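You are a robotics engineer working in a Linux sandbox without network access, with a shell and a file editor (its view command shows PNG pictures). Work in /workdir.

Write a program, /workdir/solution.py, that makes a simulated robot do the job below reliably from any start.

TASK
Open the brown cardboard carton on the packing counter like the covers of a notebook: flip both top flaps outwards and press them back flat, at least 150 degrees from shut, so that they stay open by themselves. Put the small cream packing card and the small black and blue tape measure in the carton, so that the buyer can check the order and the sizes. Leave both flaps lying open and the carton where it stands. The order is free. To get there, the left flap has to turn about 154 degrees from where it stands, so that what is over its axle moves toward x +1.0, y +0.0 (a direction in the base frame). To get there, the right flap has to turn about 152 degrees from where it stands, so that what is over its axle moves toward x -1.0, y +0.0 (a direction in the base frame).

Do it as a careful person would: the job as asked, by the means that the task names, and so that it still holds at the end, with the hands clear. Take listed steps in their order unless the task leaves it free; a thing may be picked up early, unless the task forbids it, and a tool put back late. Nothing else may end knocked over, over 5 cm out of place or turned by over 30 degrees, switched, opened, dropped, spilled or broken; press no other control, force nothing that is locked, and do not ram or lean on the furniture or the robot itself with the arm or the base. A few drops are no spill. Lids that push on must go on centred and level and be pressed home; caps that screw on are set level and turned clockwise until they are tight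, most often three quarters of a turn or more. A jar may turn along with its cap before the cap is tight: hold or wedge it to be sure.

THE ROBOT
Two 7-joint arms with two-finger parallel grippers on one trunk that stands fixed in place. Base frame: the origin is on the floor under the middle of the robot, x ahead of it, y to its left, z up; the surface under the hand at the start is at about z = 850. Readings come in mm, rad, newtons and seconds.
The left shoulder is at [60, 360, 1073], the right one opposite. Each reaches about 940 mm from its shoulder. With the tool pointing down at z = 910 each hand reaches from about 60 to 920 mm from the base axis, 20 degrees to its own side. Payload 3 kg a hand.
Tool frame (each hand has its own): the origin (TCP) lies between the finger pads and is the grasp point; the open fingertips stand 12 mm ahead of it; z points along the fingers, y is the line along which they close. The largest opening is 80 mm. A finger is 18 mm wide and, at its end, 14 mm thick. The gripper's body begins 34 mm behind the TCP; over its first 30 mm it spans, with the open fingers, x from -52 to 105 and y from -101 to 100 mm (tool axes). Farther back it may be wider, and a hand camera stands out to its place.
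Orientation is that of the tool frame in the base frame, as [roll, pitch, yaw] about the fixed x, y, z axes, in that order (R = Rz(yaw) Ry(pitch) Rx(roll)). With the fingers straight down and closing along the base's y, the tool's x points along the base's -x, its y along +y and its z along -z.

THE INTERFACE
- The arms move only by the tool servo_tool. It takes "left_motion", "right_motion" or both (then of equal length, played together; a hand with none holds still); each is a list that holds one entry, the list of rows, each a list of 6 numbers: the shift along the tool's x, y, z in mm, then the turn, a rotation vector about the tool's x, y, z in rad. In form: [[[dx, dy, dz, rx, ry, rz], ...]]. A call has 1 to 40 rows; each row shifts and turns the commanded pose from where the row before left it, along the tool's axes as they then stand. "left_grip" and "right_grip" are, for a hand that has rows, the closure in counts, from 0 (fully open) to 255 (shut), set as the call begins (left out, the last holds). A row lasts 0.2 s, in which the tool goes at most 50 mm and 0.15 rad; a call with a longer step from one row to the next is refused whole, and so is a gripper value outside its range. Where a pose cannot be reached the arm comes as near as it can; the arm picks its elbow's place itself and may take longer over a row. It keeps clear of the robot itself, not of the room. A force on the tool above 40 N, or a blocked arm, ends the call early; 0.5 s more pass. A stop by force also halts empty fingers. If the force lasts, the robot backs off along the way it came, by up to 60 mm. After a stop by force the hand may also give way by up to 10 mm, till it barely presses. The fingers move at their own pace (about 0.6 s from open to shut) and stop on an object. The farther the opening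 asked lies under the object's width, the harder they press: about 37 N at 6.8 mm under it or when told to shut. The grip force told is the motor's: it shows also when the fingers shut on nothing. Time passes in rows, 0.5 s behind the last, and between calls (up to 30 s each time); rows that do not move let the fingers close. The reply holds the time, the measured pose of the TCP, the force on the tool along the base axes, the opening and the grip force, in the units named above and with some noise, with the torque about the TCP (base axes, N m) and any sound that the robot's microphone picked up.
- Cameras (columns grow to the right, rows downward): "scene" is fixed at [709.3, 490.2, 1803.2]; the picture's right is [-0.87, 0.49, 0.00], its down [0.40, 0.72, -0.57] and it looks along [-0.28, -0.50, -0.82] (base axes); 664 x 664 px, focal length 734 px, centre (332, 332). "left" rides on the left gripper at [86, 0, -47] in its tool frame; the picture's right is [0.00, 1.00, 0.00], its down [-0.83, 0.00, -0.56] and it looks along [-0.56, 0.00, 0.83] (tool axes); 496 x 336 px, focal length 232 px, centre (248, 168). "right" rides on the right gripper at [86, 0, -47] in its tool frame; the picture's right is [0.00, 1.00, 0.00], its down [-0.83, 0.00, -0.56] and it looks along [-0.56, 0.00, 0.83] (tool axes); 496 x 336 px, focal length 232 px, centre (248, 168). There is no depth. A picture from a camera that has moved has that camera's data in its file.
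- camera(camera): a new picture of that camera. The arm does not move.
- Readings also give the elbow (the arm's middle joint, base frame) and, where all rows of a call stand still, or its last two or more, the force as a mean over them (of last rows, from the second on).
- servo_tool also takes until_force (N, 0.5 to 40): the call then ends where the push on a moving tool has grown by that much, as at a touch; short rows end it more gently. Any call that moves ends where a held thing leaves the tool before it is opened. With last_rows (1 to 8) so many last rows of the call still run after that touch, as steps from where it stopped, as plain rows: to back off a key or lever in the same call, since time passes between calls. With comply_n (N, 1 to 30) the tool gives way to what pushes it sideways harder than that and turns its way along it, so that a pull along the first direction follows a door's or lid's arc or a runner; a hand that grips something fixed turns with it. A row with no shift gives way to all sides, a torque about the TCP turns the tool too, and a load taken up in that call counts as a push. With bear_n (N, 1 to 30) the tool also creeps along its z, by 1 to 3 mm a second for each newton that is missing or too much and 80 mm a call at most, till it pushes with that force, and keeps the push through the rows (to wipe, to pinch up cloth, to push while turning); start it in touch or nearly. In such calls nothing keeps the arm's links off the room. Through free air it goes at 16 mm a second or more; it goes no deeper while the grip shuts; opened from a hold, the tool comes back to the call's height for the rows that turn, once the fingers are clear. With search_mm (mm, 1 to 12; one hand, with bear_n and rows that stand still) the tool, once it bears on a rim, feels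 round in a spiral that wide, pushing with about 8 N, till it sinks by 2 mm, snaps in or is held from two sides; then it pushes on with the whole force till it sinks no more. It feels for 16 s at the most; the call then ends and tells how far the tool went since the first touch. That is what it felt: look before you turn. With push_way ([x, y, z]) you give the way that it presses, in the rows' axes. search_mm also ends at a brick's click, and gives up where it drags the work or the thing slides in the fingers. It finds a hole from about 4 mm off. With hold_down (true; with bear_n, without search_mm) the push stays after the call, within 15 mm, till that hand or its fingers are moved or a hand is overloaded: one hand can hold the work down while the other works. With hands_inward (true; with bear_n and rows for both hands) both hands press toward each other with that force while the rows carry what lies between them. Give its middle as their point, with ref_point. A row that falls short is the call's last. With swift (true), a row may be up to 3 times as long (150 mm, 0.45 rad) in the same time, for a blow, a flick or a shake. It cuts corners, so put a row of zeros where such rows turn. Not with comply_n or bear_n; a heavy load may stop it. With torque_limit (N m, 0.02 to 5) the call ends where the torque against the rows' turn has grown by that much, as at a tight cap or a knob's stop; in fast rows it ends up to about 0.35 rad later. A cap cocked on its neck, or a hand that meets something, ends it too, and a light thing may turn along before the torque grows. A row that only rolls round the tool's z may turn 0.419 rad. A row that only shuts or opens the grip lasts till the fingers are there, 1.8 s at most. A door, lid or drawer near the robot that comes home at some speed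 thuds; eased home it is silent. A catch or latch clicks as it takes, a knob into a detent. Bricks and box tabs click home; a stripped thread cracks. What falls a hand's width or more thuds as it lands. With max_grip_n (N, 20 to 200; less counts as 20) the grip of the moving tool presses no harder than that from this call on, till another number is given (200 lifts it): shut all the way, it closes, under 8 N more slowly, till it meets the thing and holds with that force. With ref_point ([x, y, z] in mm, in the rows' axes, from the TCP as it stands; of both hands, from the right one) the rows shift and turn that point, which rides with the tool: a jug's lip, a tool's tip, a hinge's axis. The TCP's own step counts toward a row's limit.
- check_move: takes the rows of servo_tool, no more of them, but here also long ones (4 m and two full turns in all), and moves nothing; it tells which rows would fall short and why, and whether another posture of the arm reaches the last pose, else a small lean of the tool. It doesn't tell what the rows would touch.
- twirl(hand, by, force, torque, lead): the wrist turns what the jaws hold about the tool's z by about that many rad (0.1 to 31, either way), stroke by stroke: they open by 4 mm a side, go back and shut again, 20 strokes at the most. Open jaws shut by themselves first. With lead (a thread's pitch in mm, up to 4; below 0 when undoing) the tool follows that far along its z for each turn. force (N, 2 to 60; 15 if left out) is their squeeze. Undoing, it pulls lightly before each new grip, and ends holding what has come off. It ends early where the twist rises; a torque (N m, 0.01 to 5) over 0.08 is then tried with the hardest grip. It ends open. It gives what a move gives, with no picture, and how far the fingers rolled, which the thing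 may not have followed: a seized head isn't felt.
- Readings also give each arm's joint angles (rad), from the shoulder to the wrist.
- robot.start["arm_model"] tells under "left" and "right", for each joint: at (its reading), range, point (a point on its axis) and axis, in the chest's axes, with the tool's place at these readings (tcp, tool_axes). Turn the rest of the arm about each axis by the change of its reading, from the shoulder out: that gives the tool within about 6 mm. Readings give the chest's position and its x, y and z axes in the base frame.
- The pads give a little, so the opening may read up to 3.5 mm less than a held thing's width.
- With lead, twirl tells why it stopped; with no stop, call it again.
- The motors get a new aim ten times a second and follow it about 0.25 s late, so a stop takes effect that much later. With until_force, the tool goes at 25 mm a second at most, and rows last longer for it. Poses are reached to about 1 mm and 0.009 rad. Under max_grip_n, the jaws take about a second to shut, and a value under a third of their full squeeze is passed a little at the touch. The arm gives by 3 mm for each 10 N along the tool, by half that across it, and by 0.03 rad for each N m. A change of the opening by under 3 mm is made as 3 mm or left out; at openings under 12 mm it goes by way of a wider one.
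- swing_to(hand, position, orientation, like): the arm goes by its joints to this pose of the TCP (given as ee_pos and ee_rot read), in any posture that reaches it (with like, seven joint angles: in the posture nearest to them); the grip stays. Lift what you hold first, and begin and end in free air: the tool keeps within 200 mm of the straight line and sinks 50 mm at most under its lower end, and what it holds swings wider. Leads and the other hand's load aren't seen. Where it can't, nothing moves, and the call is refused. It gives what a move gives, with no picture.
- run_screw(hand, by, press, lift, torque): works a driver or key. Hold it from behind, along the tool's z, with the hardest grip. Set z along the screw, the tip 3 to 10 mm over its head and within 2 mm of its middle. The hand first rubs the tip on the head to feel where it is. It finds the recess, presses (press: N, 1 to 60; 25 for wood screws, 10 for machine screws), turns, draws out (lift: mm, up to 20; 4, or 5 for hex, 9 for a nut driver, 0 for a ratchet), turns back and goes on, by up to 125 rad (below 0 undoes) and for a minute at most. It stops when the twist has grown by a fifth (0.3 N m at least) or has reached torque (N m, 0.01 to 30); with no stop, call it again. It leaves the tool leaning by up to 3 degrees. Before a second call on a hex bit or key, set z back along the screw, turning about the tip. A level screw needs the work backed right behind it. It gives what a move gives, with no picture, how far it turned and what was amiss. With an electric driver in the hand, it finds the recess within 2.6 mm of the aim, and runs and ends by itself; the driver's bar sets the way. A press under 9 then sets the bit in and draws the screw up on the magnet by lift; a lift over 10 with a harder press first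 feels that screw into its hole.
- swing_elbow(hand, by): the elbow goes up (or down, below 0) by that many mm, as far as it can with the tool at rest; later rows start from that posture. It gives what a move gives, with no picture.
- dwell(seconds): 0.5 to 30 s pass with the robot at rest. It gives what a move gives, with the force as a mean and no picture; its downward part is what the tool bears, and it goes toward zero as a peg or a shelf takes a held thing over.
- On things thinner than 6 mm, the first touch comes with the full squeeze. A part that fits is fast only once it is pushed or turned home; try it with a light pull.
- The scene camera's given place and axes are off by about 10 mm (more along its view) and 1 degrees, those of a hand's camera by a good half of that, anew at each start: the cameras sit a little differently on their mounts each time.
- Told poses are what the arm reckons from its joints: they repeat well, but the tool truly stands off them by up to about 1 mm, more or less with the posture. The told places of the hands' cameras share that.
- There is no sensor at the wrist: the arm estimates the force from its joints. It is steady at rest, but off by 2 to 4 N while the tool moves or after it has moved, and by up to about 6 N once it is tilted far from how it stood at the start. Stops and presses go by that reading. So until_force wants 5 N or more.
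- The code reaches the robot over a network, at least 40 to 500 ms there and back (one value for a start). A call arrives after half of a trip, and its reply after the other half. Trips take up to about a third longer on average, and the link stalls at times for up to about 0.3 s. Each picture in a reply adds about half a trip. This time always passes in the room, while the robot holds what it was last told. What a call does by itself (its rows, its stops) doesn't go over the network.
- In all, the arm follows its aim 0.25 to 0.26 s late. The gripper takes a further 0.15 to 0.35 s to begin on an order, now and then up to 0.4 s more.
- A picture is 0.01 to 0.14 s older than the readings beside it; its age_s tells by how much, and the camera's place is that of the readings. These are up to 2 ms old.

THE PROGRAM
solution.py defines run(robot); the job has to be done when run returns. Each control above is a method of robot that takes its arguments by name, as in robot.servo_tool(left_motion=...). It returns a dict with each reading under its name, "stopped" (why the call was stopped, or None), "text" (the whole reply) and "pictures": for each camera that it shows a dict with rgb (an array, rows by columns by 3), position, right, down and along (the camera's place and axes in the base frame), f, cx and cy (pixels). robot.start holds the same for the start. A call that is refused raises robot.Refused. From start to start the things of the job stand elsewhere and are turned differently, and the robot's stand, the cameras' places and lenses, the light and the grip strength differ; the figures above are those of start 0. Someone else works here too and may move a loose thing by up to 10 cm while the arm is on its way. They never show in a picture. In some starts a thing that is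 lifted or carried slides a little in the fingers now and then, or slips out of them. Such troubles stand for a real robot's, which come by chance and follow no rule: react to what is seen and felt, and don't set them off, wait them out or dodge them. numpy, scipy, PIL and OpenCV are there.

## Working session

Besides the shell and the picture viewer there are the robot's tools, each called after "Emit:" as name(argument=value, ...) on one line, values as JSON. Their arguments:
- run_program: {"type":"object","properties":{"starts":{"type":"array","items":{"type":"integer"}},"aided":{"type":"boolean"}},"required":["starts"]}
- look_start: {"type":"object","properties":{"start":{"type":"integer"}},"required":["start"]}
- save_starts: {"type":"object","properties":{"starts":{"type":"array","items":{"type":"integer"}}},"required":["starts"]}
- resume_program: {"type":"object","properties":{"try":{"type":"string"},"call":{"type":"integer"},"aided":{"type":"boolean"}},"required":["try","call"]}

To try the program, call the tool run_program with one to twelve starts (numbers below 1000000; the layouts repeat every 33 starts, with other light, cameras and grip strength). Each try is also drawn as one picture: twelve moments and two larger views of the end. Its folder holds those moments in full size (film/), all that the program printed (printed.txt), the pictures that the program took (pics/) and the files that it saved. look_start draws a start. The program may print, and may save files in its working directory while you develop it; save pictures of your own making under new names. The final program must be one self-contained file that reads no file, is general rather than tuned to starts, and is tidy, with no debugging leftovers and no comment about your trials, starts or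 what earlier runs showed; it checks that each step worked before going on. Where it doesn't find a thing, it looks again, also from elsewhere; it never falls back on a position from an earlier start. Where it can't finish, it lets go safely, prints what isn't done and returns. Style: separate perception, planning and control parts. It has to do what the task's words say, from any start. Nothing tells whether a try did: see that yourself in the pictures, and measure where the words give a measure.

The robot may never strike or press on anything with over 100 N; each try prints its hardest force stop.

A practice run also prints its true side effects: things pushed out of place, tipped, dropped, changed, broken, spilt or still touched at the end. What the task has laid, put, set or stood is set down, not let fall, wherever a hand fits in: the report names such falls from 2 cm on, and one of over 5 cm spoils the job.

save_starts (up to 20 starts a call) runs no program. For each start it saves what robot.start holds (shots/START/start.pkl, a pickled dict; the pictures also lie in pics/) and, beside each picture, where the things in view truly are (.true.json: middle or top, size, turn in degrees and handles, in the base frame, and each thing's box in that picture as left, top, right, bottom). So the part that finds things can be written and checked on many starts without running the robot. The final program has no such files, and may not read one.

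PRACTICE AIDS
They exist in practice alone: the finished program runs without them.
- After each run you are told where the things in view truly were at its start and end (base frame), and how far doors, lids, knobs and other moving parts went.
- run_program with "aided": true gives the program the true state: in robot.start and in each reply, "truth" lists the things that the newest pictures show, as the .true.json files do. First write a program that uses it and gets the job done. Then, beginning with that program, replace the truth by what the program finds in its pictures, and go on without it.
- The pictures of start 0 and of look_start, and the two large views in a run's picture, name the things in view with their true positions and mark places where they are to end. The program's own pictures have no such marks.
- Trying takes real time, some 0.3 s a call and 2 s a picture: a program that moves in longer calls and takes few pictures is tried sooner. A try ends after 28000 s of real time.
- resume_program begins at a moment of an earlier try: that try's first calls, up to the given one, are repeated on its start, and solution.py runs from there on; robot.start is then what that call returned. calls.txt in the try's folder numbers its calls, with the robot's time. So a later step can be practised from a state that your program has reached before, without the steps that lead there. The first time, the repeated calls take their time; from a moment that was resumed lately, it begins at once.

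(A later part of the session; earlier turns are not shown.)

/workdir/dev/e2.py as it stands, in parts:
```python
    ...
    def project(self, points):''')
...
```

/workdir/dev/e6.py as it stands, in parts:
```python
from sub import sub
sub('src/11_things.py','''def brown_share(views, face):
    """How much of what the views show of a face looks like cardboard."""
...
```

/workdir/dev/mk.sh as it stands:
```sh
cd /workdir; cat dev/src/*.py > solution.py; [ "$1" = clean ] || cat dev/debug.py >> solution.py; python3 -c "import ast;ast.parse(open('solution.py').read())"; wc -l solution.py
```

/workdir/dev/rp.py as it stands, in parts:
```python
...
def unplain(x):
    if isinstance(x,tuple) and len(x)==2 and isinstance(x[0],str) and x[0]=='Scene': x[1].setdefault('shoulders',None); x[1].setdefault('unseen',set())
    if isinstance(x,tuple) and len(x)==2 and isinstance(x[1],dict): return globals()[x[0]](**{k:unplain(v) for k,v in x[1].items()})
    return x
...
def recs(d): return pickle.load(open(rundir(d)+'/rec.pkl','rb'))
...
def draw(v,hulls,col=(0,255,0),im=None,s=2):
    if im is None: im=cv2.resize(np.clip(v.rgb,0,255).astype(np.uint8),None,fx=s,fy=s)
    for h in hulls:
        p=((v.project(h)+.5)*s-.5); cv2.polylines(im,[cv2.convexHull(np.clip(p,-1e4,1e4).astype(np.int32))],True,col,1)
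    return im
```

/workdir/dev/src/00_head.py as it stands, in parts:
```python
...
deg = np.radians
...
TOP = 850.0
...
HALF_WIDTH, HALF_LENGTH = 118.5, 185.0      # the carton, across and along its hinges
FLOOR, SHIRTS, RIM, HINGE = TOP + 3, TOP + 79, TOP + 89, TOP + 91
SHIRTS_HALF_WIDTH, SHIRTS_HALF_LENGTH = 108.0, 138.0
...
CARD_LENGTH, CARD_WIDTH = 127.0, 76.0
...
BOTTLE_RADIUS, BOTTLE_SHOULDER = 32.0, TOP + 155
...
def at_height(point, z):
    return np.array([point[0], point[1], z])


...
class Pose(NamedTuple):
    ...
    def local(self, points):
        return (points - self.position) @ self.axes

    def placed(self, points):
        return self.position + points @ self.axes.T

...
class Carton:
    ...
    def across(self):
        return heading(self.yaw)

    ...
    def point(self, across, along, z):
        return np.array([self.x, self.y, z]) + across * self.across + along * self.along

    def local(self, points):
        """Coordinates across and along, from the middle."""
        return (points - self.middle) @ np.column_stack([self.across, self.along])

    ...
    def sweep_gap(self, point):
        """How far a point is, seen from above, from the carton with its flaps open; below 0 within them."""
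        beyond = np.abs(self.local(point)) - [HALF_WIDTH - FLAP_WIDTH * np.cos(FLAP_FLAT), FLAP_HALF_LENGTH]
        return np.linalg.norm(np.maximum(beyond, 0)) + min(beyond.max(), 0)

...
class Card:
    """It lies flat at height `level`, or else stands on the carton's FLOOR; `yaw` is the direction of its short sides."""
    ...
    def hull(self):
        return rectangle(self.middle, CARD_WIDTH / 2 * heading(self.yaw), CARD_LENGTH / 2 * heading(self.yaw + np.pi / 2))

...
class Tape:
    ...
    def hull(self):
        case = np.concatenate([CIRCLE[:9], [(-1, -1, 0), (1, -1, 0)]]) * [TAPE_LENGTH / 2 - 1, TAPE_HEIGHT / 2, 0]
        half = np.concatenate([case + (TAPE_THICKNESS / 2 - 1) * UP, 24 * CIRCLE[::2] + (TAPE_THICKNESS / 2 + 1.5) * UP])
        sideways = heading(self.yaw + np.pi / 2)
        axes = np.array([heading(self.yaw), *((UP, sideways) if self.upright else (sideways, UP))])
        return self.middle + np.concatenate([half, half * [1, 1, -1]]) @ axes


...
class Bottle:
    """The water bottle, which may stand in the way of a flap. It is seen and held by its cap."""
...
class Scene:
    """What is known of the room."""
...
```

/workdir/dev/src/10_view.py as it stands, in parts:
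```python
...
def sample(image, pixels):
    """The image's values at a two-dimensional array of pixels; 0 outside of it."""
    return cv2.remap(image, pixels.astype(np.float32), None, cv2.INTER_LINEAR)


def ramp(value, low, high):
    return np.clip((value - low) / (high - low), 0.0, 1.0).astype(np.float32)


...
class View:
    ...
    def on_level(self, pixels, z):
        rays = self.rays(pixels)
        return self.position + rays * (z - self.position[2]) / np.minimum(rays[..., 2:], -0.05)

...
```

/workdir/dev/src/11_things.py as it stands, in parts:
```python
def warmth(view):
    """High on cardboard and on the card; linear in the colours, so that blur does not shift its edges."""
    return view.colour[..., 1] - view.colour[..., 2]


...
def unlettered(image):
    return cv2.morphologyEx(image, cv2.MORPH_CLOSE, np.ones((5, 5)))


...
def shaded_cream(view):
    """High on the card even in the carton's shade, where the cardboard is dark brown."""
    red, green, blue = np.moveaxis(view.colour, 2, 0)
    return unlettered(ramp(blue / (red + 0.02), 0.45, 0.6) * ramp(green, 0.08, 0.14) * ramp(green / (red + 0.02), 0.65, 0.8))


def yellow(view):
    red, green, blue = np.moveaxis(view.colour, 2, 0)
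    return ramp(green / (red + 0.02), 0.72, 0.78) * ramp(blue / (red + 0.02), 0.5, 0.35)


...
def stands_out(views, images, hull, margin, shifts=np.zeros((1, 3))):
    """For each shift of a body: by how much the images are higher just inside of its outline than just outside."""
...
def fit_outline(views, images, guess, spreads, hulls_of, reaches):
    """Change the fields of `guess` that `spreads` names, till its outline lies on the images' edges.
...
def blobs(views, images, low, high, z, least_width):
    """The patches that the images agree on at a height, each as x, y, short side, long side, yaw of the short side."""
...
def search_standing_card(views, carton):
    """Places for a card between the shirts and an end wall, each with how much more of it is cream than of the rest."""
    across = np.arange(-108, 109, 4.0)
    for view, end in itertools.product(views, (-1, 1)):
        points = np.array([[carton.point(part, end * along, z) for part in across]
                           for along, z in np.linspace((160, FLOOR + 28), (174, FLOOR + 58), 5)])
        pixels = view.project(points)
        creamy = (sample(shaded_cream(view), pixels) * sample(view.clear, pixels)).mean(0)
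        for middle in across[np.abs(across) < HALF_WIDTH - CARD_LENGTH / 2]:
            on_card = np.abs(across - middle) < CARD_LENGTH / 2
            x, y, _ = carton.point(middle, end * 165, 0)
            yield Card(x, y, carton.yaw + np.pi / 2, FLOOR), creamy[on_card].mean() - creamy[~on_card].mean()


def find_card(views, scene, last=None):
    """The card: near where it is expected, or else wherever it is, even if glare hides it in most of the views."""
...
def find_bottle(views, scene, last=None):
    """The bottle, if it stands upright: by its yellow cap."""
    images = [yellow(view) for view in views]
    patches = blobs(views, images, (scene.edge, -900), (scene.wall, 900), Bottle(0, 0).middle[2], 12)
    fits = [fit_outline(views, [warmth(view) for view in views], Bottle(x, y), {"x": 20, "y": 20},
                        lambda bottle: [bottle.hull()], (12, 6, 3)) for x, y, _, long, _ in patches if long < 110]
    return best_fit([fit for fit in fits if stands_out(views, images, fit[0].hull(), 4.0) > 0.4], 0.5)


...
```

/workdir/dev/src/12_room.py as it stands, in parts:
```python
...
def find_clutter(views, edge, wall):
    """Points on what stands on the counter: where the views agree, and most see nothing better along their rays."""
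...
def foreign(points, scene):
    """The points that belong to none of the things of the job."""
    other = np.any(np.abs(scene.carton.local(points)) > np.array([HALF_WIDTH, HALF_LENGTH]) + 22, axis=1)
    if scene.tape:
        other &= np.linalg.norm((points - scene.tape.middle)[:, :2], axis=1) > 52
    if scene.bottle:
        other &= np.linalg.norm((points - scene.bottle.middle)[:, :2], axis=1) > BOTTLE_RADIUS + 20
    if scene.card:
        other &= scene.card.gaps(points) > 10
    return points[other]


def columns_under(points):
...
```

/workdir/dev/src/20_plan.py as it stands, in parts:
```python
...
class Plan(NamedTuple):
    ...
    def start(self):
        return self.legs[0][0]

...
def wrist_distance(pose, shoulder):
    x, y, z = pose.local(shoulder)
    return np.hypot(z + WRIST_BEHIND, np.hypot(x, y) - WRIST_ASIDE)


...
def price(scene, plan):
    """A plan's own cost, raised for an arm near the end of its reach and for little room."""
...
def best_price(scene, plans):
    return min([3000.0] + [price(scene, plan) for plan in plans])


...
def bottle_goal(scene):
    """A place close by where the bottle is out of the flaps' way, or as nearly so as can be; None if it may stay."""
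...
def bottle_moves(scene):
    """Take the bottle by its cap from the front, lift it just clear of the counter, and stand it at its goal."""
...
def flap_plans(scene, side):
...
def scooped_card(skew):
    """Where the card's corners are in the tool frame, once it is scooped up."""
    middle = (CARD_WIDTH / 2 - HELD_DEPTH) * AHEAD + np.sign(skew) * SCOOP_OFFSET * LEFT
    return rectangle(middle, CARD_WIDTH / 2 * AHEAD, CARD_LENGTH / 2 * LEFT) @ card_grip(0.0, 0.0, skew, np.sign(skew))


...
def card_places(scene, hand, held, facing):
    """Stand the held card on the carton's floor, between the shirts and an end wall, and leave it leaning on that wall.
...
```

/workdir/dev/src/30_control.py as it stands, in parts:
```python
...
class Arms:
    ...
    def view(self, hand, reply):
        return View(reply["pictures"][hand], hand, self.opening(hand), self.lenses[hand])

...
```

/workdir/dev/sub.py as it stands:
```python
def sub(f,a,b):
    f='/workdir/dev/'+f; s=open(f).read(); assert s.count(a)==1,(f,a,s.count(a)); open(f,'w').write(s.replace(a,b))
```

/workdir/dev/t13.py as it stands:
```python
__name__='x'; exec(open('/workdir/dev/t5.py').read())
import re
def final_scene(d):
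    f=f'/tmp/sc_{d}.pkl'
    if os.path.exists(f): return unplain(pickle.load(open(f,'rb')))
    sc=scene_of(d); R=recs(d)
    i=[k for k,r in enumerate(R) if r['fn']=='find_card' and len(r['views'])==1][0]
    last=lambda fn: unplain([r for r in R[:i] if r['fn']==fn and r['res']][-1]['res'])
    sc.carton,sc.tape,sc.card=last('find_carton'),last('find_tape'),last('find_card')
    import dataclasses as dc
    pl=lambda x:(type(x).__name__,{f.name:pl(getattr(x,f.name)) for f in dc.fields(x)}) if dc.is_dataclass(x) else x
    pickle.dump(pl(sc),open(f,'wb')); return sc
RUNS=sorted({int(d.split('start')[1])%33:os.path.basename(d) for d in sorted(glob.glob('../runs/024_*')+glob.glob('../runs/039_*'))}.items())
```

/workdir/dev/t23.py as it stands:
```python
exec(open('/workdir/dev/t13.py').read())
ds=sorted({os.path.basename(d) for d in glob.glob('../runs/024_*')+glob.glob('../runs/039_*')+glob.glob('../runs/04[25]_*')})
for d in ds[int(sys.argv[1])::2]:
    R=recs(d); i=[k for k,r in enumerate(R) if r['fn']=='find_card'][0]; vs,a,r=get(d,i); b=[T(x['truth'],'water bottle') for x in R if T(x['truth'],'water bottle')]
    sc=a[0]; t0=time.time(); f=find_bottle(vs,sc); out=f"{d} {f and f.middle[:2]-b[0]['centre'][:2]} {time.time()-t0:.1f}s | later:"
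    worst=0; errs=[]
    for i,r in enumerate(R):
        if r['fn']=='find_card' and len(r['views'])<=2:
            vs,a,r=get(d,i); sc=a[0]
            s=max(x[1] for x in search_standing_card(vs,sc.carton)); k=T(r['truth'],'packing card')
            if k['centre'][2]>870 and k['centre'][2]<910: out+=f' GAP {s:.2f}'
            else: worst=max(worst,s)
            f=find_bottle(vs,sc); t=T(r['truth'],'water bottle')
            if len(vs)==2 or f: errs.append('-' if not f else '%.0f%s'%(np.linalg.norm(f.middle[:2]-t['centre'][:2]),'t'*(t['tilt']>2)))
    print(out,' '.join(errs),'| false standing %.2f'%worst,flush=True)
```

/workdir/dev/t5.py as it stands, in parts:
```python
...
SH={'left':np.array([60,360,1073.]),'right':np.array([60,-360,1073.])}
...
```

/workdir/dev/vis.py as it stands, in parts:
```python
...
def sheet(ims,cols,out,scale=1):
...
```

View /tmp/a.png

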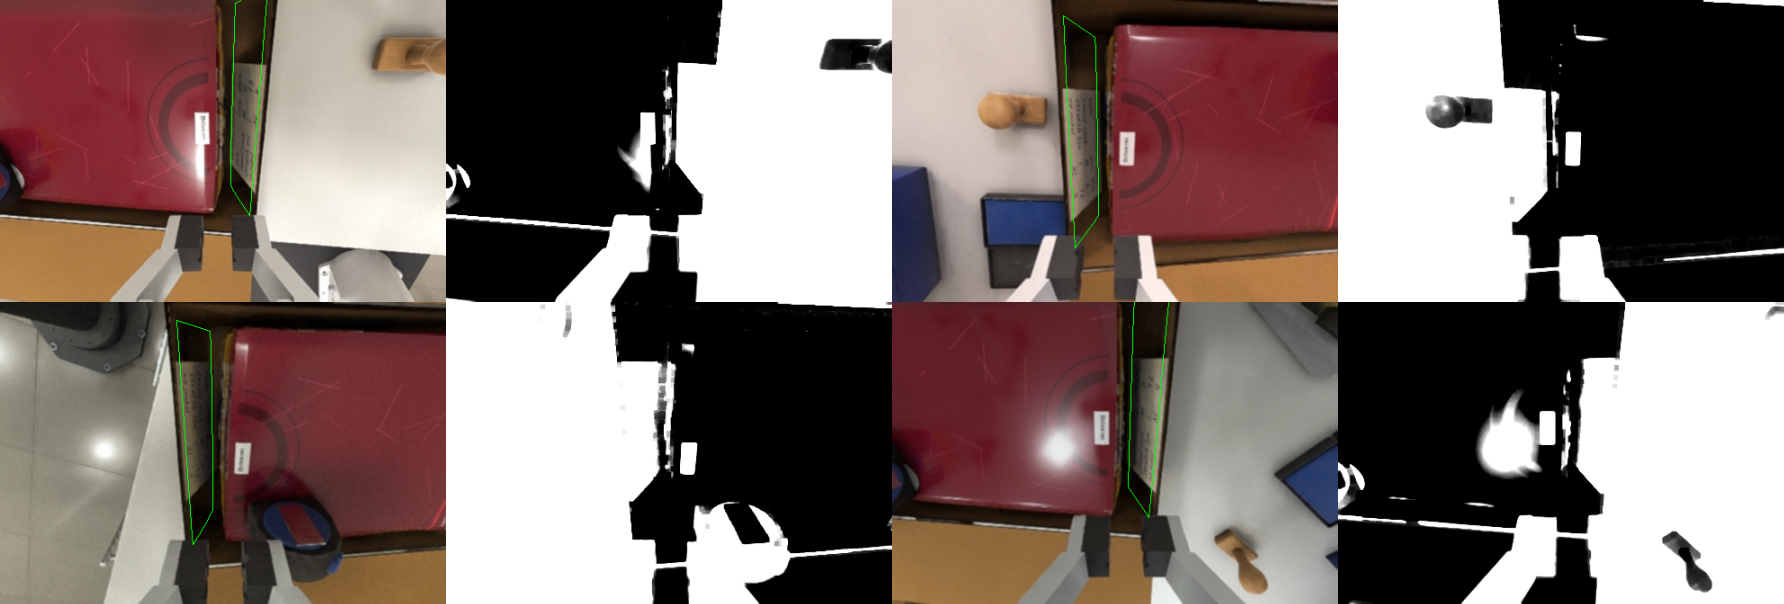

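```bash
cd /workdir/dev; cat > e1.py <<'E'
from sub import sub
sub('src/11_things.py','''    return unlettered(ramp(blue / (red + 0.02), 0.45, 0.6) * ramp(green, 0.08, 0.14) * ramp(green / (red + 0.02), 0.65, 0.8))
''','''    return ramp(blue / (red + 0.02), 0.45, 0.6) * ramp(green / (red + 0.02), 0.7, 0.8) * ramp(green, 0.08, 0.14)
''')
sub('src/11_things.py','''        pixels = view.project(points)
        creamy = (sample(shaded_cream(view), pixels) * sample(view.clear, pixels)).mean(0)
        for middle in across[np.abs(across) < HALF_WIDTH - CARD_LENGTH / 2]:
            on_card = np.abs(across - middle) < CARD_LENGTH / 2
            x, y, _ = carton.point(middle, end * 165, 0)
            yield Card(x, y, carton.yaw + np.pi / 2, FLOOR), creamy[on_card].mean() - creamy[~on_card].mean()
''','''        pixels = view.project(points)
        entry = end * carton.local(view.on_level(pixels, SHIRTS + 4))[..., 1]
        seen = sample(view.clear, pixels) * (entry > SHIRTS_HALF_LENGTH + 8) * (entry < HALF_LENGTH - 7)
        creamy = (sample(shaded_cream(view), pixels) * seen).sum(0) / np.maximum(seen.sum(0), 2)
        for middle in across[np.abs(across) < HALF_WIDTH - CARD_LENGTH / 2]:
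            on_card = np.abs(across - middle) < CARD_LENGTH / 2
            x, y, _ = carton.point(middle, end * 165, 0)
            yield Card(x, y, carton.yaw + np.pi / 2, FLOOR), creamy[on_card].mean() - creamy[~on_card].mean()
''')
E
python3 e1.py; cat > t25.py <<'E'
exec(open('/workdir/dev/t13.py').read())
ims=[]
for d in ('045_start12','039_start1','039_start8','039_start6','024_start4','024_start25'):
    vs,a,r=get(d,[i for i,r in enumerate(recs(d)) if r['fn']=='find_card' and len(r['views'])==2][-1]); sc=a[0]
    images=[yellow(v) for v in vs]; P=blobs(vs,images,(sc.edge,-900),(sc.wall,900),1056,12); t=T(r['truth'],'water bottle')
    print(d,t['centre'],np.array(P))
    for x,y,_,l,_ in P:
        b,s=fit_outline(vs,[warmth(v) for v in vs],Bottle(x,y),{'x':20,'y':20},lambda b:[b.hull()],(12,6,3)); print('   ',b.middle,s,stands_out(vs,images,b.hull(),4.0))
    b=Bottle(*t['centre'][:2]); v=vs[0]; im=draw(v,[b.hull()],s=6); p=(v.project(b.middle)*6).astype(int); ims.append(im[max(0,p[1]-150):p[1]+150,max(0,p[0]-150):p[0]+150])
vis.sheet(ims,6,'/tmp/a.png')
E
python3 t25.py
```

```text
045_start12 [950.0, 50.0, 956.0] [[948.5  52.7  25.8  47.4   1. ]]
    [ 947.8   50.9 1056.5] 0.825 [0.3]
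039_start1 [800.0, 200.0, 956.0] [[796.4 210.    8.5   8.5   0.8]]
    [ 803.9  194.5 1056.5] 0.3 [0.3]
039_start8 [750.0, 150.0, 956.0] []
039_start6 [900.0, 150.0, 956.0] []
024_start4 [800.0, 100.0, 956.0] []
024_start25 [1000.0, 100.0, 956.0] [[1003.7   98.1   24.7   49.3    1.2]]
    [1003.1   96.9 1056.5] 0.85 [0.3]
```

View /tmp/a.png

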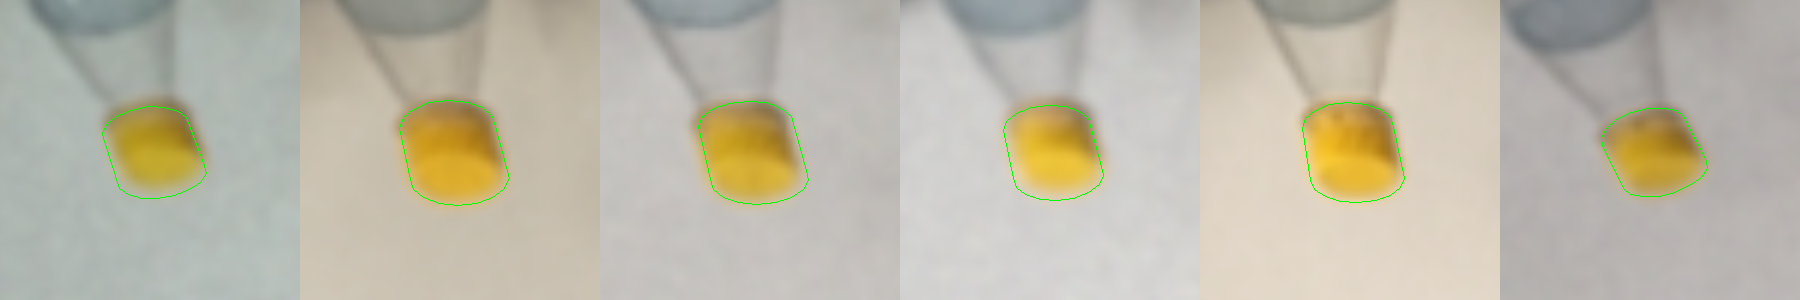

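```bash
cd /workdir/dev; cat > e1.py <<'E'
from sub import sub
sub('src/11_things.py','ramp(blue / (red + 0.02), 0.5, 0.35)','ramp(blue / (red + 0.02), 0.65, 0.45)')
sub('src/11_things.py','fit[0].hull(), 4.0) > 0.4], 0.5)','fit[0].hull(), 5.0) > 0.35], 0.5)')
sub('t23.py',"if k['centre'][2]>870 and k['centre'][2]<910:","if k['centre'][2]>870 and k['centre'][2]<910 and len(vs)==2:")
E
python3 e1.py; (python3 t23.py 0 > /tmp/o0 2>&1 & python3 t23.py 1 > /tmp/o1 2>&1; wait); cat /tmp/o0 /tmp/o1 | sort;  python3 t24.py 2>/dev/null | grep -E "^(26|27|12|28) "
```

```text
024_start10 [-1.4  0.8] 0.6s | later: 34t 35t 35t 34t | false standing 0.00
024_start11 [-0.7  0.3] 0.7s | later: 1 1 1 1 1 1 1 1 1 1 1 | false standing 0.08
024_start12 [-1.6 -0.1] 0.4s | later: 4 4 5 4 | false standing 0.21
024_start23 [-0.2 -2.4] 0.3s | later: 5 7 8 4 5 | false standing 0.02
024_start25 [-0.3 -0.5] 0.3s | later: 3 4 3 4 | false standing 0.00
024_start3 [-1.1  0.4] 0.4s | later: 13t - - - | false standing 0.25
024_start4 [-0.3  0.4] 0.3s | later: - - - - - | false standing 0.01
024_start5 [-1.6  1.3] 0.3s | later: 3 4 3 3 4 3 3 4 4 4 3 | false standing 0.18
024_start7 [0.2 0.4] 0.7s | later: - - - 62t - | false standing 0.02
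024_start9 [-1.   0.5] 0.6s | later: 2 2 2 2 2 2 2 2 2 2 2 | false standing 0.91
039_start0 [1.2 0.3] 0.5s | later: 2 3 3 3 3 3 | false standing 0.00
039_start1 [-0.7 -0.5] 0.4s | later: 3 3 - - | false standing 0.00
039_start11 [-0.5  0.1] 0.8s | later: 1 1 1 1 | false standing 0.05
039_start12 [-1.7  0.3] 0.2s | later: 3 4 1 1 1 1 2 0 1 1 1 1 | false standing 0.01
039_start13 [-0.9  0. ] 0.4s | later: 19t 12t 12t 13t | false standing 0.33
039_start14 [-1.2 -2.4] 0.3s | later: 5 4 4 4 4 | false standing 0.35
039_start15 [-1.5 -0.6] 0.3s | later: 4 3 3 4 3 | false standing 0.00
039_start2 [-3.1  0.8] 0.4s | later: 5 4 4 5 5 | false standing 0.22
039_start5 [-2.1  1. ] 0.4s | later: 3 3 3 2 | false standing 0.18
039_start6 [-1.7  0.8] 0.3s | later: - - - - - | false standing 0.02
039_start8 [-2.1 -0.5] 0.6s | later: 5 - - - - | false standing 0.06
039_start9 [-1.2  0.6] 0.4s | later: 2 2 2 1 | false standing 0.34
042_start16 [-0.7 -0.6] 0.6s | later: 2 2 2 2 | false standing 0.33
042_start18 [0.3 0.3] 0.3s | later: 35t - - - - - - - - - - | false standing 0.00
042_start20 [0.1 0.1] 0.4s | later: - - - - | false standing 0.26
042_start21 [ 0.3 -0.1] 0.4s | later: 4 3 3 3 2 | false standing 0.35
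042_start22 [0.1 1.1] 0.3s | later: - - - 69t - - - - - - - - | false standing 0.11
042_start24 [-1.2  1. ] 1.0s | later: 33t 33t 33t 33t 33t | false standing 0.33
045_start12 [-1.7  0.5] 0.6s | later: GAP 0.93 3 1 2 2 | false standing 0.01
045_start26 [0.7 0. ] 0.5s | later: GAP 0.21 3 6 4 4 4 | false standing 0.22
045_start27 [-0.1  0.6] 0.8s | later: GAP 0.35 34t 35t 34t 33t 33t | false standing 0.35
045_start28 [-0.8 -0.3] 0.4s | later: GAP 0.87 - - 20t 19t | false standing 0.33
26 [  -9.6 -165.5] 214.94348 0.9711685
27 [  10.3 -165.1] 213.73256 0.9790521
12 [ -17.6 -165.6] 149.31015 0.96414876
28 [ -11.3 -164.9] 152.75821 0.9588006
```

```bash
cd /workdir/dev; cat > t26.py <<'E'
exec(open('/workdir/dev/t13.py').read())
for d in ['024_start3','024_start4','024_start7','024_start10','039_start13','042_start18','042_start21','042_start22','042_start24','045_start27','045_start28'][int(sys.argv[1])::2]:
    R=recs(d); i=[k for k,r in enumerate(R) if r['fn']=='find_card'][0]
    vs,a,r=get(d,i); s0=a[0]; sc=Scene(s0.edge,s0.wall,s0.carton,SH,set()); sc.tape=unplain(R[i-1]['res']); sc.card=unplain(r['res']); sc.bottle=find_bottle(vs,sc)
    sc.clutter=columns_under(foreign(find_clutter(vs,sc.edge,sc.wall),sc))
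    g=sc.bottle_goal=bottle_goal(sc); out=f'{d} gap {sc.carton.sweep_gap(sc.bottle.middle)-32:.0f} wall {sc.wall-sc.bottle.x:.0f}'
    near=sc.clutter[np.linalg.norm((sc.clutter-sc.bottle.middle-[0,120,0])[:,:2],axis=1)<50]
    out+=f' tumbler pts {len(near)} miny {(near[:,1].min()-sc.bottle.y) if len(near) else 0:.0f}'
    if g:
        ps=sorted(bottle_moves(sc),key=lambda p:price(sc,p)); p=ps[0]
        out+=f' shift {(g.middle-sc.bottle.middle)[:2]} gap {sc.carton.sweep_gap(g.middle)-32:.0f} {p.hand} price {price(sc,p):.0f} room {p.room:.0f} z {p.start.axes[:,2]}'
        sc.bottle=g; out+=f' flap {best_price(sc,flap_plans(sc,1)):.0f}'
    print(out,flush=True)
E
(python3 t26.py 0 > /tmp/o0 2>&1 & python3 t26.py 1 > /tmp/o1 2>&1; wait); cat /tmp/o0 /tmp/o1 | sort
cat > t20.py <<'E'
exec(open('/workdir/dev/t13.py').read())
for s,d in (RUNS+[(s,f'042_start{s}') for s in (16,18,20,21,22,24)])[::2]:
    sc=final_scene(d); out=f'{s:2d} {sc.carton.x:.0f} {sc.carton.y:4.0f} {np.degrees(sc.carton.yaw):3.0f}'; t0=time.time()
    for sk in (40,-30,-46):
        held=scooped_card(deg(sk))
        ps=sorted((p for p in card_places(sc,'right',held,np.sign(sk)) if p.room>0),key=lambda p:price(sc,p))
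        p=ps[0]; dn=p.legs[1][0]
        out+=' | %4.0f r%2.0f z%3.0f c%3.0f %4.0f %4.0f %s w%.0f'%(p.cost,p.room,dn.position[2],dn.placed(held).mean(0)[2],*sc.carton.local(p.goal.middle),'in ' if (dn.axes[:,2]@sc.carton.along)*sc.carton.local(p.goal.middle)[1]<0 else 'out',max(wrist_distance(q,SH['right']) for q in p.path))
    print(out,'%.1f'%(time.time()-t0))
E
python3 t20.py
```

```text
024_start10 gap -39 wall 99 tumbler pts 105 miny 79 shift [ 38.6 -14.1] gap 0 left price 31 room 40 z [ 0.8 -0.3 -0.5] flap 55
024_start3 gap -14 wall 99 tumbler pts 84 miny 90 shift [23.6  0. ] gap 9 left price 3 room 40 z [ 0.8 -0.2 -0.5] flap 52
024_start4 gap 2 wall 98 tumbler pts 78 miny 92
024_start7 gap -37 wall 100 tumbler pts 48 miny 90 shift [ 41.3 -15. ] gap 7 left price 3 room 38 z [ 0.8 -0.2 -0.5] flap 39
039_start13 gap -17 wall 99 tumbler pts 64 miny 90 shift [24.9  9.1] gap 9 left price 3 room 40 z [ 0.8 -0.2 -0.5] flap 59
042_start18 gap -28 wall 98 tumbler pts 88 miny 92 shift [ 27.7 -10.1] gap 0 left price 3 room 40 z [ 0.8 -0.3 -0.5] flap 51
042_start21 gap 2 wall 98 tumbler pts 81 miny 88
042_start22 gap -43 wall 98 tumbler pts 56 miny 101 shift [43.3 -7.6] gap -0 left price 3 room 34 z [ 0.8 -0.2 -0.5] flap 47
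042_start24 gap -36 wall 97 tumbler pts 96 miny 87 shift [ 7.6 43.3] gap 8 left price 3 room 40 z [ 0.8 -0.2 -0.5] flap 48
045_start27 gap -44 wall 98 tumbler pts 88 miny 91 shift [ 7.6 43.3] gap -0 left price 3 room 40 z [ 0.8 -0.3 -0.5] flap 51
045_start28 gap -22 wall 97 tumbler pts 104 miny 86 shift [20.8 24.8] gap 10 left price 3 room 40 z [ 0.9 -0.1 -0.5] flap 87
 0 520  101  -1 |  145 r 7 z940 c905    0 -155 in  w594 |  130 r 6 z937 c903    0 -155 in  w409 |  139 r 5 z937 c903   30 -155 in  w388 2.6
 2 512   52   0 |  143 r 7 z940 c905   -0 -155 in  w572 |  132 r 6 z937 c903   -0 -155 in  w377 |  141 r 5 z937 c903   30 -155 in  w355 2.6
 4 534   61  -3 |  144 r 7 z940 c905   -0 -155 in  w582 |  131 r 6 z937 c903   -0 -155 in  w393 |  140 r 5 z937 c903   30 -155 in  w372 2.3
 6 631   81  77 |  166 r 7 z934 c901  -30  155 out w686 |  103 r 6 z937 c903    0  155 in  w656 |  113 r 5 z937 c903  -30  155 in  w682 2.3
 8 447   74 -46 |  166 r 7 z940 c905   -0 -155 in  w363 |  108 r 6 z937 c903   -0 -155 in  w383 |  118 r 5 z937 c903   30 -155 in  w384 2.4
10 671  -34  -3 |  148 r 8 z940 c905  -30 -155 in  w658 |  136 r 6 z937 c903    0 -155 in  w474 |  145 r 5 z937 c903   30 -155 in  w453 1.9
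12 663  -37 -69 |  165 r 7 z934 c901   -0 -155 out w526 |  107 r 6 z937 c903   -0 -155 in  w482 |  117 r 5 z937 c903   30 -155 in  w485 2.1
14 645   38  12 |  145 r 8 z940 c905  -30 -155 in  w700 |  139 r 6 z937 c903   -0 -155 in  w508 |  148 r 5 z937 c903   30 -155 in  w487 1.6
23 698   42 -61 |  167 r 7 z934 c901   -0 -155 out w576 |  109 r 6 z937 c903   -0 -155 in  w536 |  119 r 5 z937 c903   30 -155 in  w537 2.0
16 575   60   1 |  142 r 7 z940 c905    0 -155 in  w634 |  134 r 6 z937 c903    0 -155 in  w432 |  142 r 5 z937 c903   30 -155 in  w412 2.1
20 512  104  17 |  138 r 7 z940 c905   -0 -155 in  w654 |  138 r 6 z937 c903   -0 -155 in  w437 |  146 r 5 z937 c903   30 -155 in  w416 1.9
22 607  138 -22 |  153 r 7 z940 c905   -0 -155 in  w604 |  122 r 6 z937 c903   -0 -155 in  w483 |  131 r 5 z937 c903   30 -155 in  w469 1.8
```

```bash
cd /workdir/dev; cat > t27.py <<'E'
exec(open('/workdir/dev/t13.py').read())
d='024_start9'
for i,r in enumerate(recs(d)):
    if r['fn']=='find_card' and len(r['views'])<=2:
        vs,a,r=get(d,i); sc=a[0]; s=max(x[1] for x in search_standing_card(vs,sc.carton)); k=T(r['truth'],'packing card')
        if s>.4: print(i,s,k['centre'],k['tilt'],sc.carton.local(np.array(k['centre'])))
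for d in ['042_start18','024_start10','042_start22']:
    R=recs(d); i=[k for k,r in enumerate(R) if r['fn']=='find_card'][0]
    vs,a,r=get(d,i); s0=a[0]; sc=Scene(s0.edge,s0.wall,s0.carton,SH,set()); sc.bottle=find_bottle(vs,sc)
    P=foreign(find_clutter(vs,sc.edge,sc.wall),sc)-at_height(sc.bottle.middle,TOP); P=P[np.linalg.norm(P[:,:2],axis=1)<85]
    print(d,sorted({tuple((np.round(p/8)*8).astype(int).tolist()) for p in P}))
E
python3 t27.py
```

```text
26 0.9119011 [434.0, -174.0, 1265.0] 51 [-174.2 -272.2]
32 0.81597346 [434.0, -175.0, 1263.0] 52 [-174.7 -273.1]
38 0.77063626 [432.0, -176.0, 1266.0] 51 [-176.7 -273.2]
44 0.6318918 [547.0, -41.0, 1229.0] 50 [ -23.7 -184. ]
47 0.62870884 [547.0, -41.0, 1229.0] 50 [ -23.6 -184. ]
50 0.6284991 [547.0, -41.0, 1229.0] 50 [ -23.6 -184. ]
53 0.63104796 [546.0, -41.0, 1229.0] 50 [ -24.6 -183.5]
56 0.6294429 [546.0, -41.0, 1229.0] 50 [ -24.6 -183.7]
042_start18 [(64, -32, 40), (64, -24, 40), (64, -24, 48), (64, -16, 40), (64, -16, 48), (64, -8, 16), (64, -8, 24), (64, -8, 40), (64, -8, 48), (64, 0, 16), (64, 0, 24), (64, 8, 16), (64, 8, 24), (64, 16, 16), (64, 16, 24), (72, -40, 40), (72, -32, 40), (72, -24, 40), (72, -24, 48), (72, -16, 40), (72, -16, 48), (72, -8, 16), (72, -8, 24), (72, -8, 40), (72, -8, 48), (72, 0, 16), (72, 0, 24), (72, 8, 16), (72, 8, 24), (72, 16, 16), (72, 16, 24), (72, 24, 16), (72, 32, 16), (80, -40, 40), (80, -32, 32), (80, -32, 40), (80, -24, 32), (80, -16, 40), (80, -8, 16), (80, -8, 24), (80, -8, 40), (80, 0, 24), (80, 8, 24), (80, 8, 32), (80, 16, 16), (80, 16, 24), (80, 16, 32), (80, 24, 16)]
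024_start10 [(0, 80, 88), (8, 72, 88), (8, 80, 88), (16, 80, 88), (24, 80, 88), (32, 80, 88), (72, -32, 16), (72, -24, 16), (72, -16, 16), (72, -8, 16), (72, 0, 16), (72, 8, 16), (80, -32, 16), (80, -24, 16), (80, -16, 16), (80, -8, 16), (80, 0, 16), (80, 8, 16)]
042_start22 [(64, -40, 48), (64, 48, 16), (72, -40, 48), (72, -32, 48), (72, -32, 56), (72, 48, 16)]
```

```bash
cd /workdir/dev; cat > e1.py <<'E'
from sub import sub
sub('src/12_room.py','''        other &= np.linalg.norm((points - scene.bottle.middle)[:, :2], axis=1) > BOTTLE_RADIUS + 20
''','''        ahead, aside, _ = (points - scene.bottle.middle).T
        other &= np.hypot(np.minimum(ahead, 0), aside) > BOTTLE_RADIUS + 20     # what shows through it misleads
''')
E
python3 e1.py; cd ..; sh dev/mk.sh; python3 -c "import ast;ast.parse(open('solution.py').read())"
```

```text
1885 solution.py
```

Emit:
run_program(starts=[27,24,22,10,7,13], aided=true)

```text
start 27: the program ran to its end; ended at 265 s after 137 calls; force stops 0; side effects: none; picture: runs/046_start27/film.png
truly, at the start (base frame, mm): left flap middle [715.0, -52.0, 952.0], turned to 10.8 degrees (shut 0.0, open 170.0); right flap middle [592.0, -34.0, 954.0], turned to 12.9 degrees (shut 0.0, open 170.0); packing card middle [460.0, -420.0, 850.0], turned -90.0 degrees; unsealed red-marked Brivenn t-shirt carton middle [654.0, -43.0, 895.0], turned 172.0 degrees; tape measure middle [563.0, 256.0, 883.0], turned -66.0 degrees; rubber stamp middle [630.0, -330.0, 889.0], turned -90.0 degrees; lid middle [850.0, 100.0, 1060.0], turned -90.0 degrees; bagged t-shirt middle [652.0, -45.0, 917.0]; bagged t-shirt middle [653.0, -42.0, 892.0]; ink pad middle [810.0, -320.0, 858.0], turned -90.0 degrees; bagged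 t-shirt middle [655.0, -40.0, 867.0]; cash box key middle [706.0, -559.0, 886.0], turned to 0.0 degrees (shut 0.0, open 90.0); water bottle middle [850.0, 100.0, 956.0], turned -90.0 degrees
truly, at the end (base frame, mm): left flap middle [826.0, -71.0, 952.0], turned to 168.9 degrees (shut 0.0, open 170.0); right flap middle [481.0, -14.0, 955.0], turned to 166.1 degrees (shut 0.0, open 170.0); packing card middle [636.0, -207.0, 888.0], turned -9.0 degrees; unsealed red-marked Brivenn t-shirt carton middle [653.0, -43.0, 895.0], turned 171.0 degrees; tape measure middle [730.0, 53.0, 961.0], turned -9.0 degrees; lid middle [856.0, 144.0, 1060.0], turned -90.0 degrees; rubber stamp middle [630.0, -330.0, 889.0], turned -90.0 degrees
truly, parts that move: left flap turns from 0 (shut) to 170 (open) degrees: 10.8 at the start, 10.8 to 168.9 on the way, 168.9 at the end; right flap turns from 0 (shut) to 170 (open) degrees: 12.9 at the start, -0 to 166.1 on the way, 166.1 at the end; cash box key turns from 0 (shut) to 90 (open) degrees: 0 at the start, 0 to 0 on the way, 0 at the end; cash box lid turns from 0 (shut) to 105 (open) degrees: -0 at the start, -0 to -0 on the way, -0 at the end; top packing counter drawer slides from 0 (shut) to 488 (open) mm: 0 at the start, 0 to 0 on the way, 0 at the end
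Done.

start 24: the program ran to its end; ended at 239 s after 137 calls; force stops 0; side effects: none; picture: runs/046_start24/film.png
truly, at the start (base frame, mm): left flap middle [696.0, 40.0, 952.0], turned to 10.8 degrees (shut 0.0, open 170.0); right flap middle [573.0, 56.0, 954.0], turned to 12.9 degrees (shut 0.0, open 170.0); packing card middle [460.0, -320.0, 850.0], turned -90.0 degrees; unsealed red-marked Brivenn t-shirt carton middle [635.0, 48.0, 895.0], turned 173.0 degrees; tape measure middle [429.0, 395.0, 883.0], turned 21.0 degrees; rubber stamp middle [630.0, -230.0, 889.0], turned -90.0 degrees; bagged t-shirt middle [633.0, 46.0, 917.0]; cash box key middle [706.0, -459.0, 886.0], turned to 0.0 degrees (shut 0.0, open 90.0); lid middle [850.0, 200.0, 1060.0], turned -90.0 degrees; ink pad middle [810.0, -220.0, 858.0], turned -90.0 degrees; bagged t-shirt middle [634.0, 49.0, 892.0]; cash box lid middle [791.0, -460.0, 913.0], turned to -0.0 degrees (shut 0.0, open 105.0); calculator middle [470.0, -520.0, 860.0], turned -98.0 degrees; bagged t-shirt middle [636.0, 51.0, 867.0]
truly, at the end (base frame, mm): left flap middle [807.0, 24.0, 951.0], turned to 169.8 degrees (shut 0.0, open 170.0); right flap middle [461.0, 73.0, 955.0], turned to 165.5 degrees (shut 0.0, open 170.0); packing card middle [606.0, -115.0, 888.0], turned -8.0 degrees; unsealed red-marked Brivenn t-shirt carton middle [633.0, 48.0, 895.0], turned 172.0 degrees; tape measure middle [707.0, 144.0, 961.0], turned -7.0 degrees; lid middle [859.0, 245.0, 1060.0], turned -89.0 degrees; rubber stamp middle [630.0, -230.0, 889.0], turned -90.0 degrees
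truly, parts that move: left flap turns from 0 (shut) to 170 (open) degrees: 10.8 at the start, 10.8 to 169.8 on the way, 169.8 at the end; right flap turns from 0 (shut) to 170 (open) degrees: 12.9 at the start, -0 to 165.5 on the way, 165.5 at the end; cash box key turns from 0 (shut) to 90 (open) degrees: 0 at the start, 0 to 0 on the way, 0 at the end; cash box lid turns from 0 (shut) to 105 (open) degrees: -0 at the start, -0 to -0 on the way, -0 at the end; top packing counter drawer slides from 0 (shut) to 488 (open) mm: 0 at the start, 0 to 0 on the way, 0 at the end
Done.

start 22: the program ran to its end; ended at 242 s after 140 calls; force stops 0; side effects: none; picture: runs/046_start22/film.png
truly, at the start (base frame, mm): left flap middle [668.0, 114.0, 952.0], turned to 10.8 degrees (shut 0.0, open 170.0); right flap middle [552.0, 159.0, 954.0], turned to 12.9 degrees (shut 0.0, open 170.0); packing card middle [460.0, -370.0, 850.0], turned -90.0 degrees; unsealed red-marked Brivenn t-shirt carton middle [610.0, 136.0, 895.0], turned 159.0 degrees; tape measure middle [384.0, 333.0, 883.0], turned 132.0 degrees; bagged t-shirt middle [607.0, 135.0, 917.0]; bagged t-shirt middle [609.0, 137.0, 892.0]; bagged t-shirt middle [611.0, 139.0, 867.0]; lid middle [850.0, 150.0, 1060.0], turned -90.0 degrees
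truly, at the end (base frame, mm): left flap middle [772.0, 71.0, 956.0], turned to 164.4 degrees (shut 0.0, open 170.0); right flap middle [448.0, 201.0, 955.0], turned to 165.8 degrees (shut 0.0, open 170.0); packing card middle [545.0, -16.0, 888.0], turned -22.0 degrees; unsealed red-marked Brivenn t-shirt carton middle [610.0, 136.0, 895.0], turned 158.0 degrees; tape measure middle [707.0, 212.0, 961.0], turned 159.0 degrees; rubber stamp middle [630.0, -280.0, 889.0], turned -90.0 degrees
truly, parts that move: left flap turns from 0 (shut) to 170 (open) degrees: 10.8 at the start, 10.8 to 165.3 on the way, 164.4 at the end; right flap turns from 0 (shut) to 170 (open) degrees: 12.9 at the start, 0.7 to 165.8 on the way, 165.8 at the end; iron heat dial turns from 0 (shut) to 270 (open) degrees: 0 at the start, 0 to 0 on the way, 0 at the end; top packing counter drawer slides from 0 (shut) to 488 (open) mm: 0 at the start, 0 to 0 on the way, 0 at the end; cash box key turns from 0 (shut) to 90 (open) degrees: 0 at the start, 0 to 0 on the way, 0 at the end; cash box lid turns from 0 (shut) to 105 (open) degrees: -0 at the start, -0 to -0 on the way, -0 at the end
Done.

start 10: the program ran to its end; ended at 215 s after 175 calls; force stops 0; side effects: none; picture: runs/046_start10/film.png
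truly, at the start (base frame, mm): left flap middle [734.0, -36.0, 952.0], turned to 10.8 degrees (shut 0.0, open 170.0); right flap middle [610.0, -32.0, 954.0], turned to 12.9 degrees (shut 0.0, open 170.0); packing card middle [510.0, -420.0, 850.0], turned -90.0 degrees; unsealed red-marked Brivenn t-shirt carton middle [672.0, -34.0, 895.0], turned 178.0 degrees; tape measure middle [471.0, 300.0, 883.0], turned -10.0 degrees; bagged t-shirt middle [670.0, -36.0, 917.0]; bagged t-shirt middle [671.0, -33.0, 892.0]; rubber stamp middle [680.0, -330.0, 889.0], turned -90.0 degrees; lid middle [900.0, 100.0, 1060.0], turned -90.0 degrees; bagged t-shirt middle [672.0, -31.0, 867.0]
truly, at the end (base frame, mm): left flap middle [851.0, -40.0, 954.0], turned to 167.0 degrees (shut 0.0, open 170.0); right flap middle [616.0, -32.0, 941.0], turned to -0.0 degrees (shut 0.0, open 170.0); packing card middle [510.0, -420.0, 850.0], turned -90.0 degrees; unsealed red-marked Brivenn t-shirt carton middle [677.0, -34.0, 895.0], turned 178.0 degrees; tape measure middle [735.0, 68.0, 961.0], turned -2.0 degrees; rubber stamp middle [680.0, -330.0, 889.0], turned -90.0 degrees
truly, parts that move: left flap turns from 0 (shut) to 170 (open) degrees: 10.8 at the start, 10.8 to 167 on the way, 167 at the end; right flap turns from 0 (shut) to 170 (open) degrees: 12.9 at the start, 0 to 12.9 on the way, -0 at the end; cash box key turns from 0 (shut) to 90 (open) degrees: 0 at the start, 0 to 0 on the way, 0 at the end; cash box lid turns from 0 (shut) to 105 (open) degrees: -0 at the start, -0 to -0 on the way, -0 at the end; top packing counter drawer slides from 0 (shut) to 488 (open) mm: 0 at the start, 0 to 0 on the way, 0 at the end
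open the near flap: there is no room for the hand, or no arm reaches
open the near flap: there is no room for the hand, or no arm reaches
open the near flap: there is no room for the hand, or no arm reaches
open the near flap: there is no room for the hand, or no arm reaches
put the card in: the carton is not open
put the card in: the carton is not open
put the card in: the carton is not open
put the card in: the carton is not open
open the near flap: there is no room for the hand, or no arm reaches
open the near flap: there is no room for the hand, or no arm reaches
open the near flap: there is no room for the hand, or no arm reaches
open the near flap: there is no room for the hand, or no arm reaches
put the card in: the carton is not open
put the card in: the carton is not open
put the card in: the carton is not open
put the card in: the carton is not open
Not done: open the near flap, put the card in

start 7: the program ran to its end; ended at 252 s after 137 calls; force stops 0; side effects: none; picture: runs/046_start7/film.png
truly, at the start (base frame, mm): left flap middle [648.0, 66.0, 952.0], turned to 10.8 degrees (shut 0.0, open 170.0); right flap middle [531.0, 108.0, 954.0], turned to 12.9 degrees (shut 0.0, open 170.0); packing card middle [460.0, -370.0, 850.0], turned -90.0 degrees; unsealed red-marked Brivenn t-shirt carton middle [590.0, 87.0, 895.0], turned 161.0 degrees; tape measure middle [541.0, 390.0, 883.0], turned -151.0 degrees; bagged t-shirt middle [588.0, 86.0, 917.0]; rubber stamp middle [630.0, -280.0, 889.0], turned -90.0 degrees; bagged t-shirt middle [589.0, 88.0, 892.0]
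truly, at the end (base frame, mm): left flap middle [754.0, 27.0, 952.0], turned to 168.6 degrees (shut 0.0, open 170.0); right flap middle [426.0, 148.0, 956.0], turned to 164.6 degrees (shut 0.0, open 170.0); packing card middle [529.0, -66.0, 888.0], turned -20.0 degrees; unsealed red-marked Brivenn t-shirt carton middle [590.0, 88.0, 895.0], turned 160.0 degrees; tape measure middle [676.0, 146.0, 961.0], turned -109.0 degrees; rubber stamp middle [630.0, -280.0, 889.0], turned -90.0 degrees
truly, parts that move: left flap turns from 0 (shut) to 170 (open) degrees: 10.8 at the start, 10.8 to 168.6 on the way, 168.6 at the end; right flap turns from 0 (shut) to 170 (open) degrees: 12.9 at the start, 0.1 to 164.6 on the way, 164.6 at the end; cash box key turns from 0 (shut) to 90 (open) degrees: 0 at the start, 0 to 0 on the way, 0 at the end; cash box lid turns from 0 (shut) to 105 (open) degrees: -0 at the start, -0 to -0 on the way, -0 at the end; iron heat dial turns from 0 (shut) to 270 (open) degrees: 0 at the start, 0 to 0 on the way, 0 at the end; top packing counter drawer slides from 0 (shut) to 488 (open) mm: 0 at the start, 0 to 0 on the way, 0 at the end
Done.

start 13: the program ran to its end; ended at 394 s after 219 calls; force stops 0; side effects: none; picture: runs/046_start13/film.png
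truly, at the start (base frame, mm): left flap middle [639.0, 33.0, 952.0], turned to 10.8 degrees (shut 0.0, open 170.0); right flap middle [518.0, 4.0, 954.0], turned to 12.9 degrees (shut 0.0, open 170.0); packing card middle [410.0, -370.0, 850.0], turned -90.0 degrees; unsealed red-marked Brivenn t-shirt carton middle [579.0, 18.0, 895.0], turned -167.0 degrees; tape measure middle [409.0, 377.0, 883.0], turned -135.0 degrees; lid middle [800.0, 150.0, 1060.0], turned -90.0 degrees; rubber stamp middle [580.0, -280.0, 889.0], turned -90.0 degrees; iron plug middle [885.0, 490.0, 1050.0], turned -90.0 degrees; ink pad middle [760.0, -270.0, 858.0], turned -90.0 degrees; water bottle middle [800.0, 150.0, 956.0], turned -90.0 degrees; pen pot middle [810.0, 410.0, 899.0], turned -90.0 degrees; bagged t-shirt middle [578.0, 16.0, 917.0]; tumbler middle [800.0, 270.0, 896.0], turned -90.0 degrees; cash box key middle [656.0, -509.0, 886.0], turned to 0.0 degrees (shut 0.0, open 90.0); cash box lid middle [741.0, -510.0, 913.0], turned to -0.0 degrees (shut 0.0, open 105.0); bagged t-shirt middle [578.0, 19.0, 892.0]
truly, at the end (base frame, mm): left flap middle [748.0, 59.0, 952.0], turned to 168.8 degrees (shut 0.0, open 170.0); right flap middle [408.0, -23.0, 956.0], turned to 165.2 degrees (shut 0.0, open 170.0); packing card middle [303.0, -624.0, 850.0], turned -91.0 degrees; unsealed red-marked Brivenn t-shirt carton middle [578.0, 18.0, 895.0], turned -167.0 degrees; tape measure middle [499.0, 107.0, 962.0], turned -167.0 degrees; rubber stamp middle [580.0, -280.0, 889.0], turned -90.0 degrees; lid middle [826.0, 153.0, 1060.0], turned -91.0 degrees
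truly, parts that move: left flap turns from 0 (shut) to 170 (open) degrees: 10.8 at the start, 10.8 to 168.8 on the way, 168.8 at the end; right flap turns from 0 (shut) to 170 (open) degrees: 12.9 at the start, -0 to 165.2 on the way, 165.2 at the end; cash box key turns from 0 (shut) to 90 (open) degrees: 0 at the start, 0 to 0 on the way, 0 at the end; cash box lid turns from 0 (shut) to 105 (open) degrees: -0 at the start, -0 to -0 on the way, -0 at the end; top packing counter drawer slides from 0 (shut) to 488 (open) mm: 0 at the start, 0 to 0 on the way, 0 at the end; right packing counter door turns from 0 (shut) to 108 (open) degrees: 0 at the start, 0 to 0 on the way, 0 at the end; shop scale tare button slides from 0 (shut) to 2 (open) mm: -0 at the start, -0 to -0 on the way, -0 at the end
put the card in: the card did not come to the edge
put the card in: the card is not where it was
put the card in: the card did not come to the edge
put the card in: the card is not where it was
Done.
```

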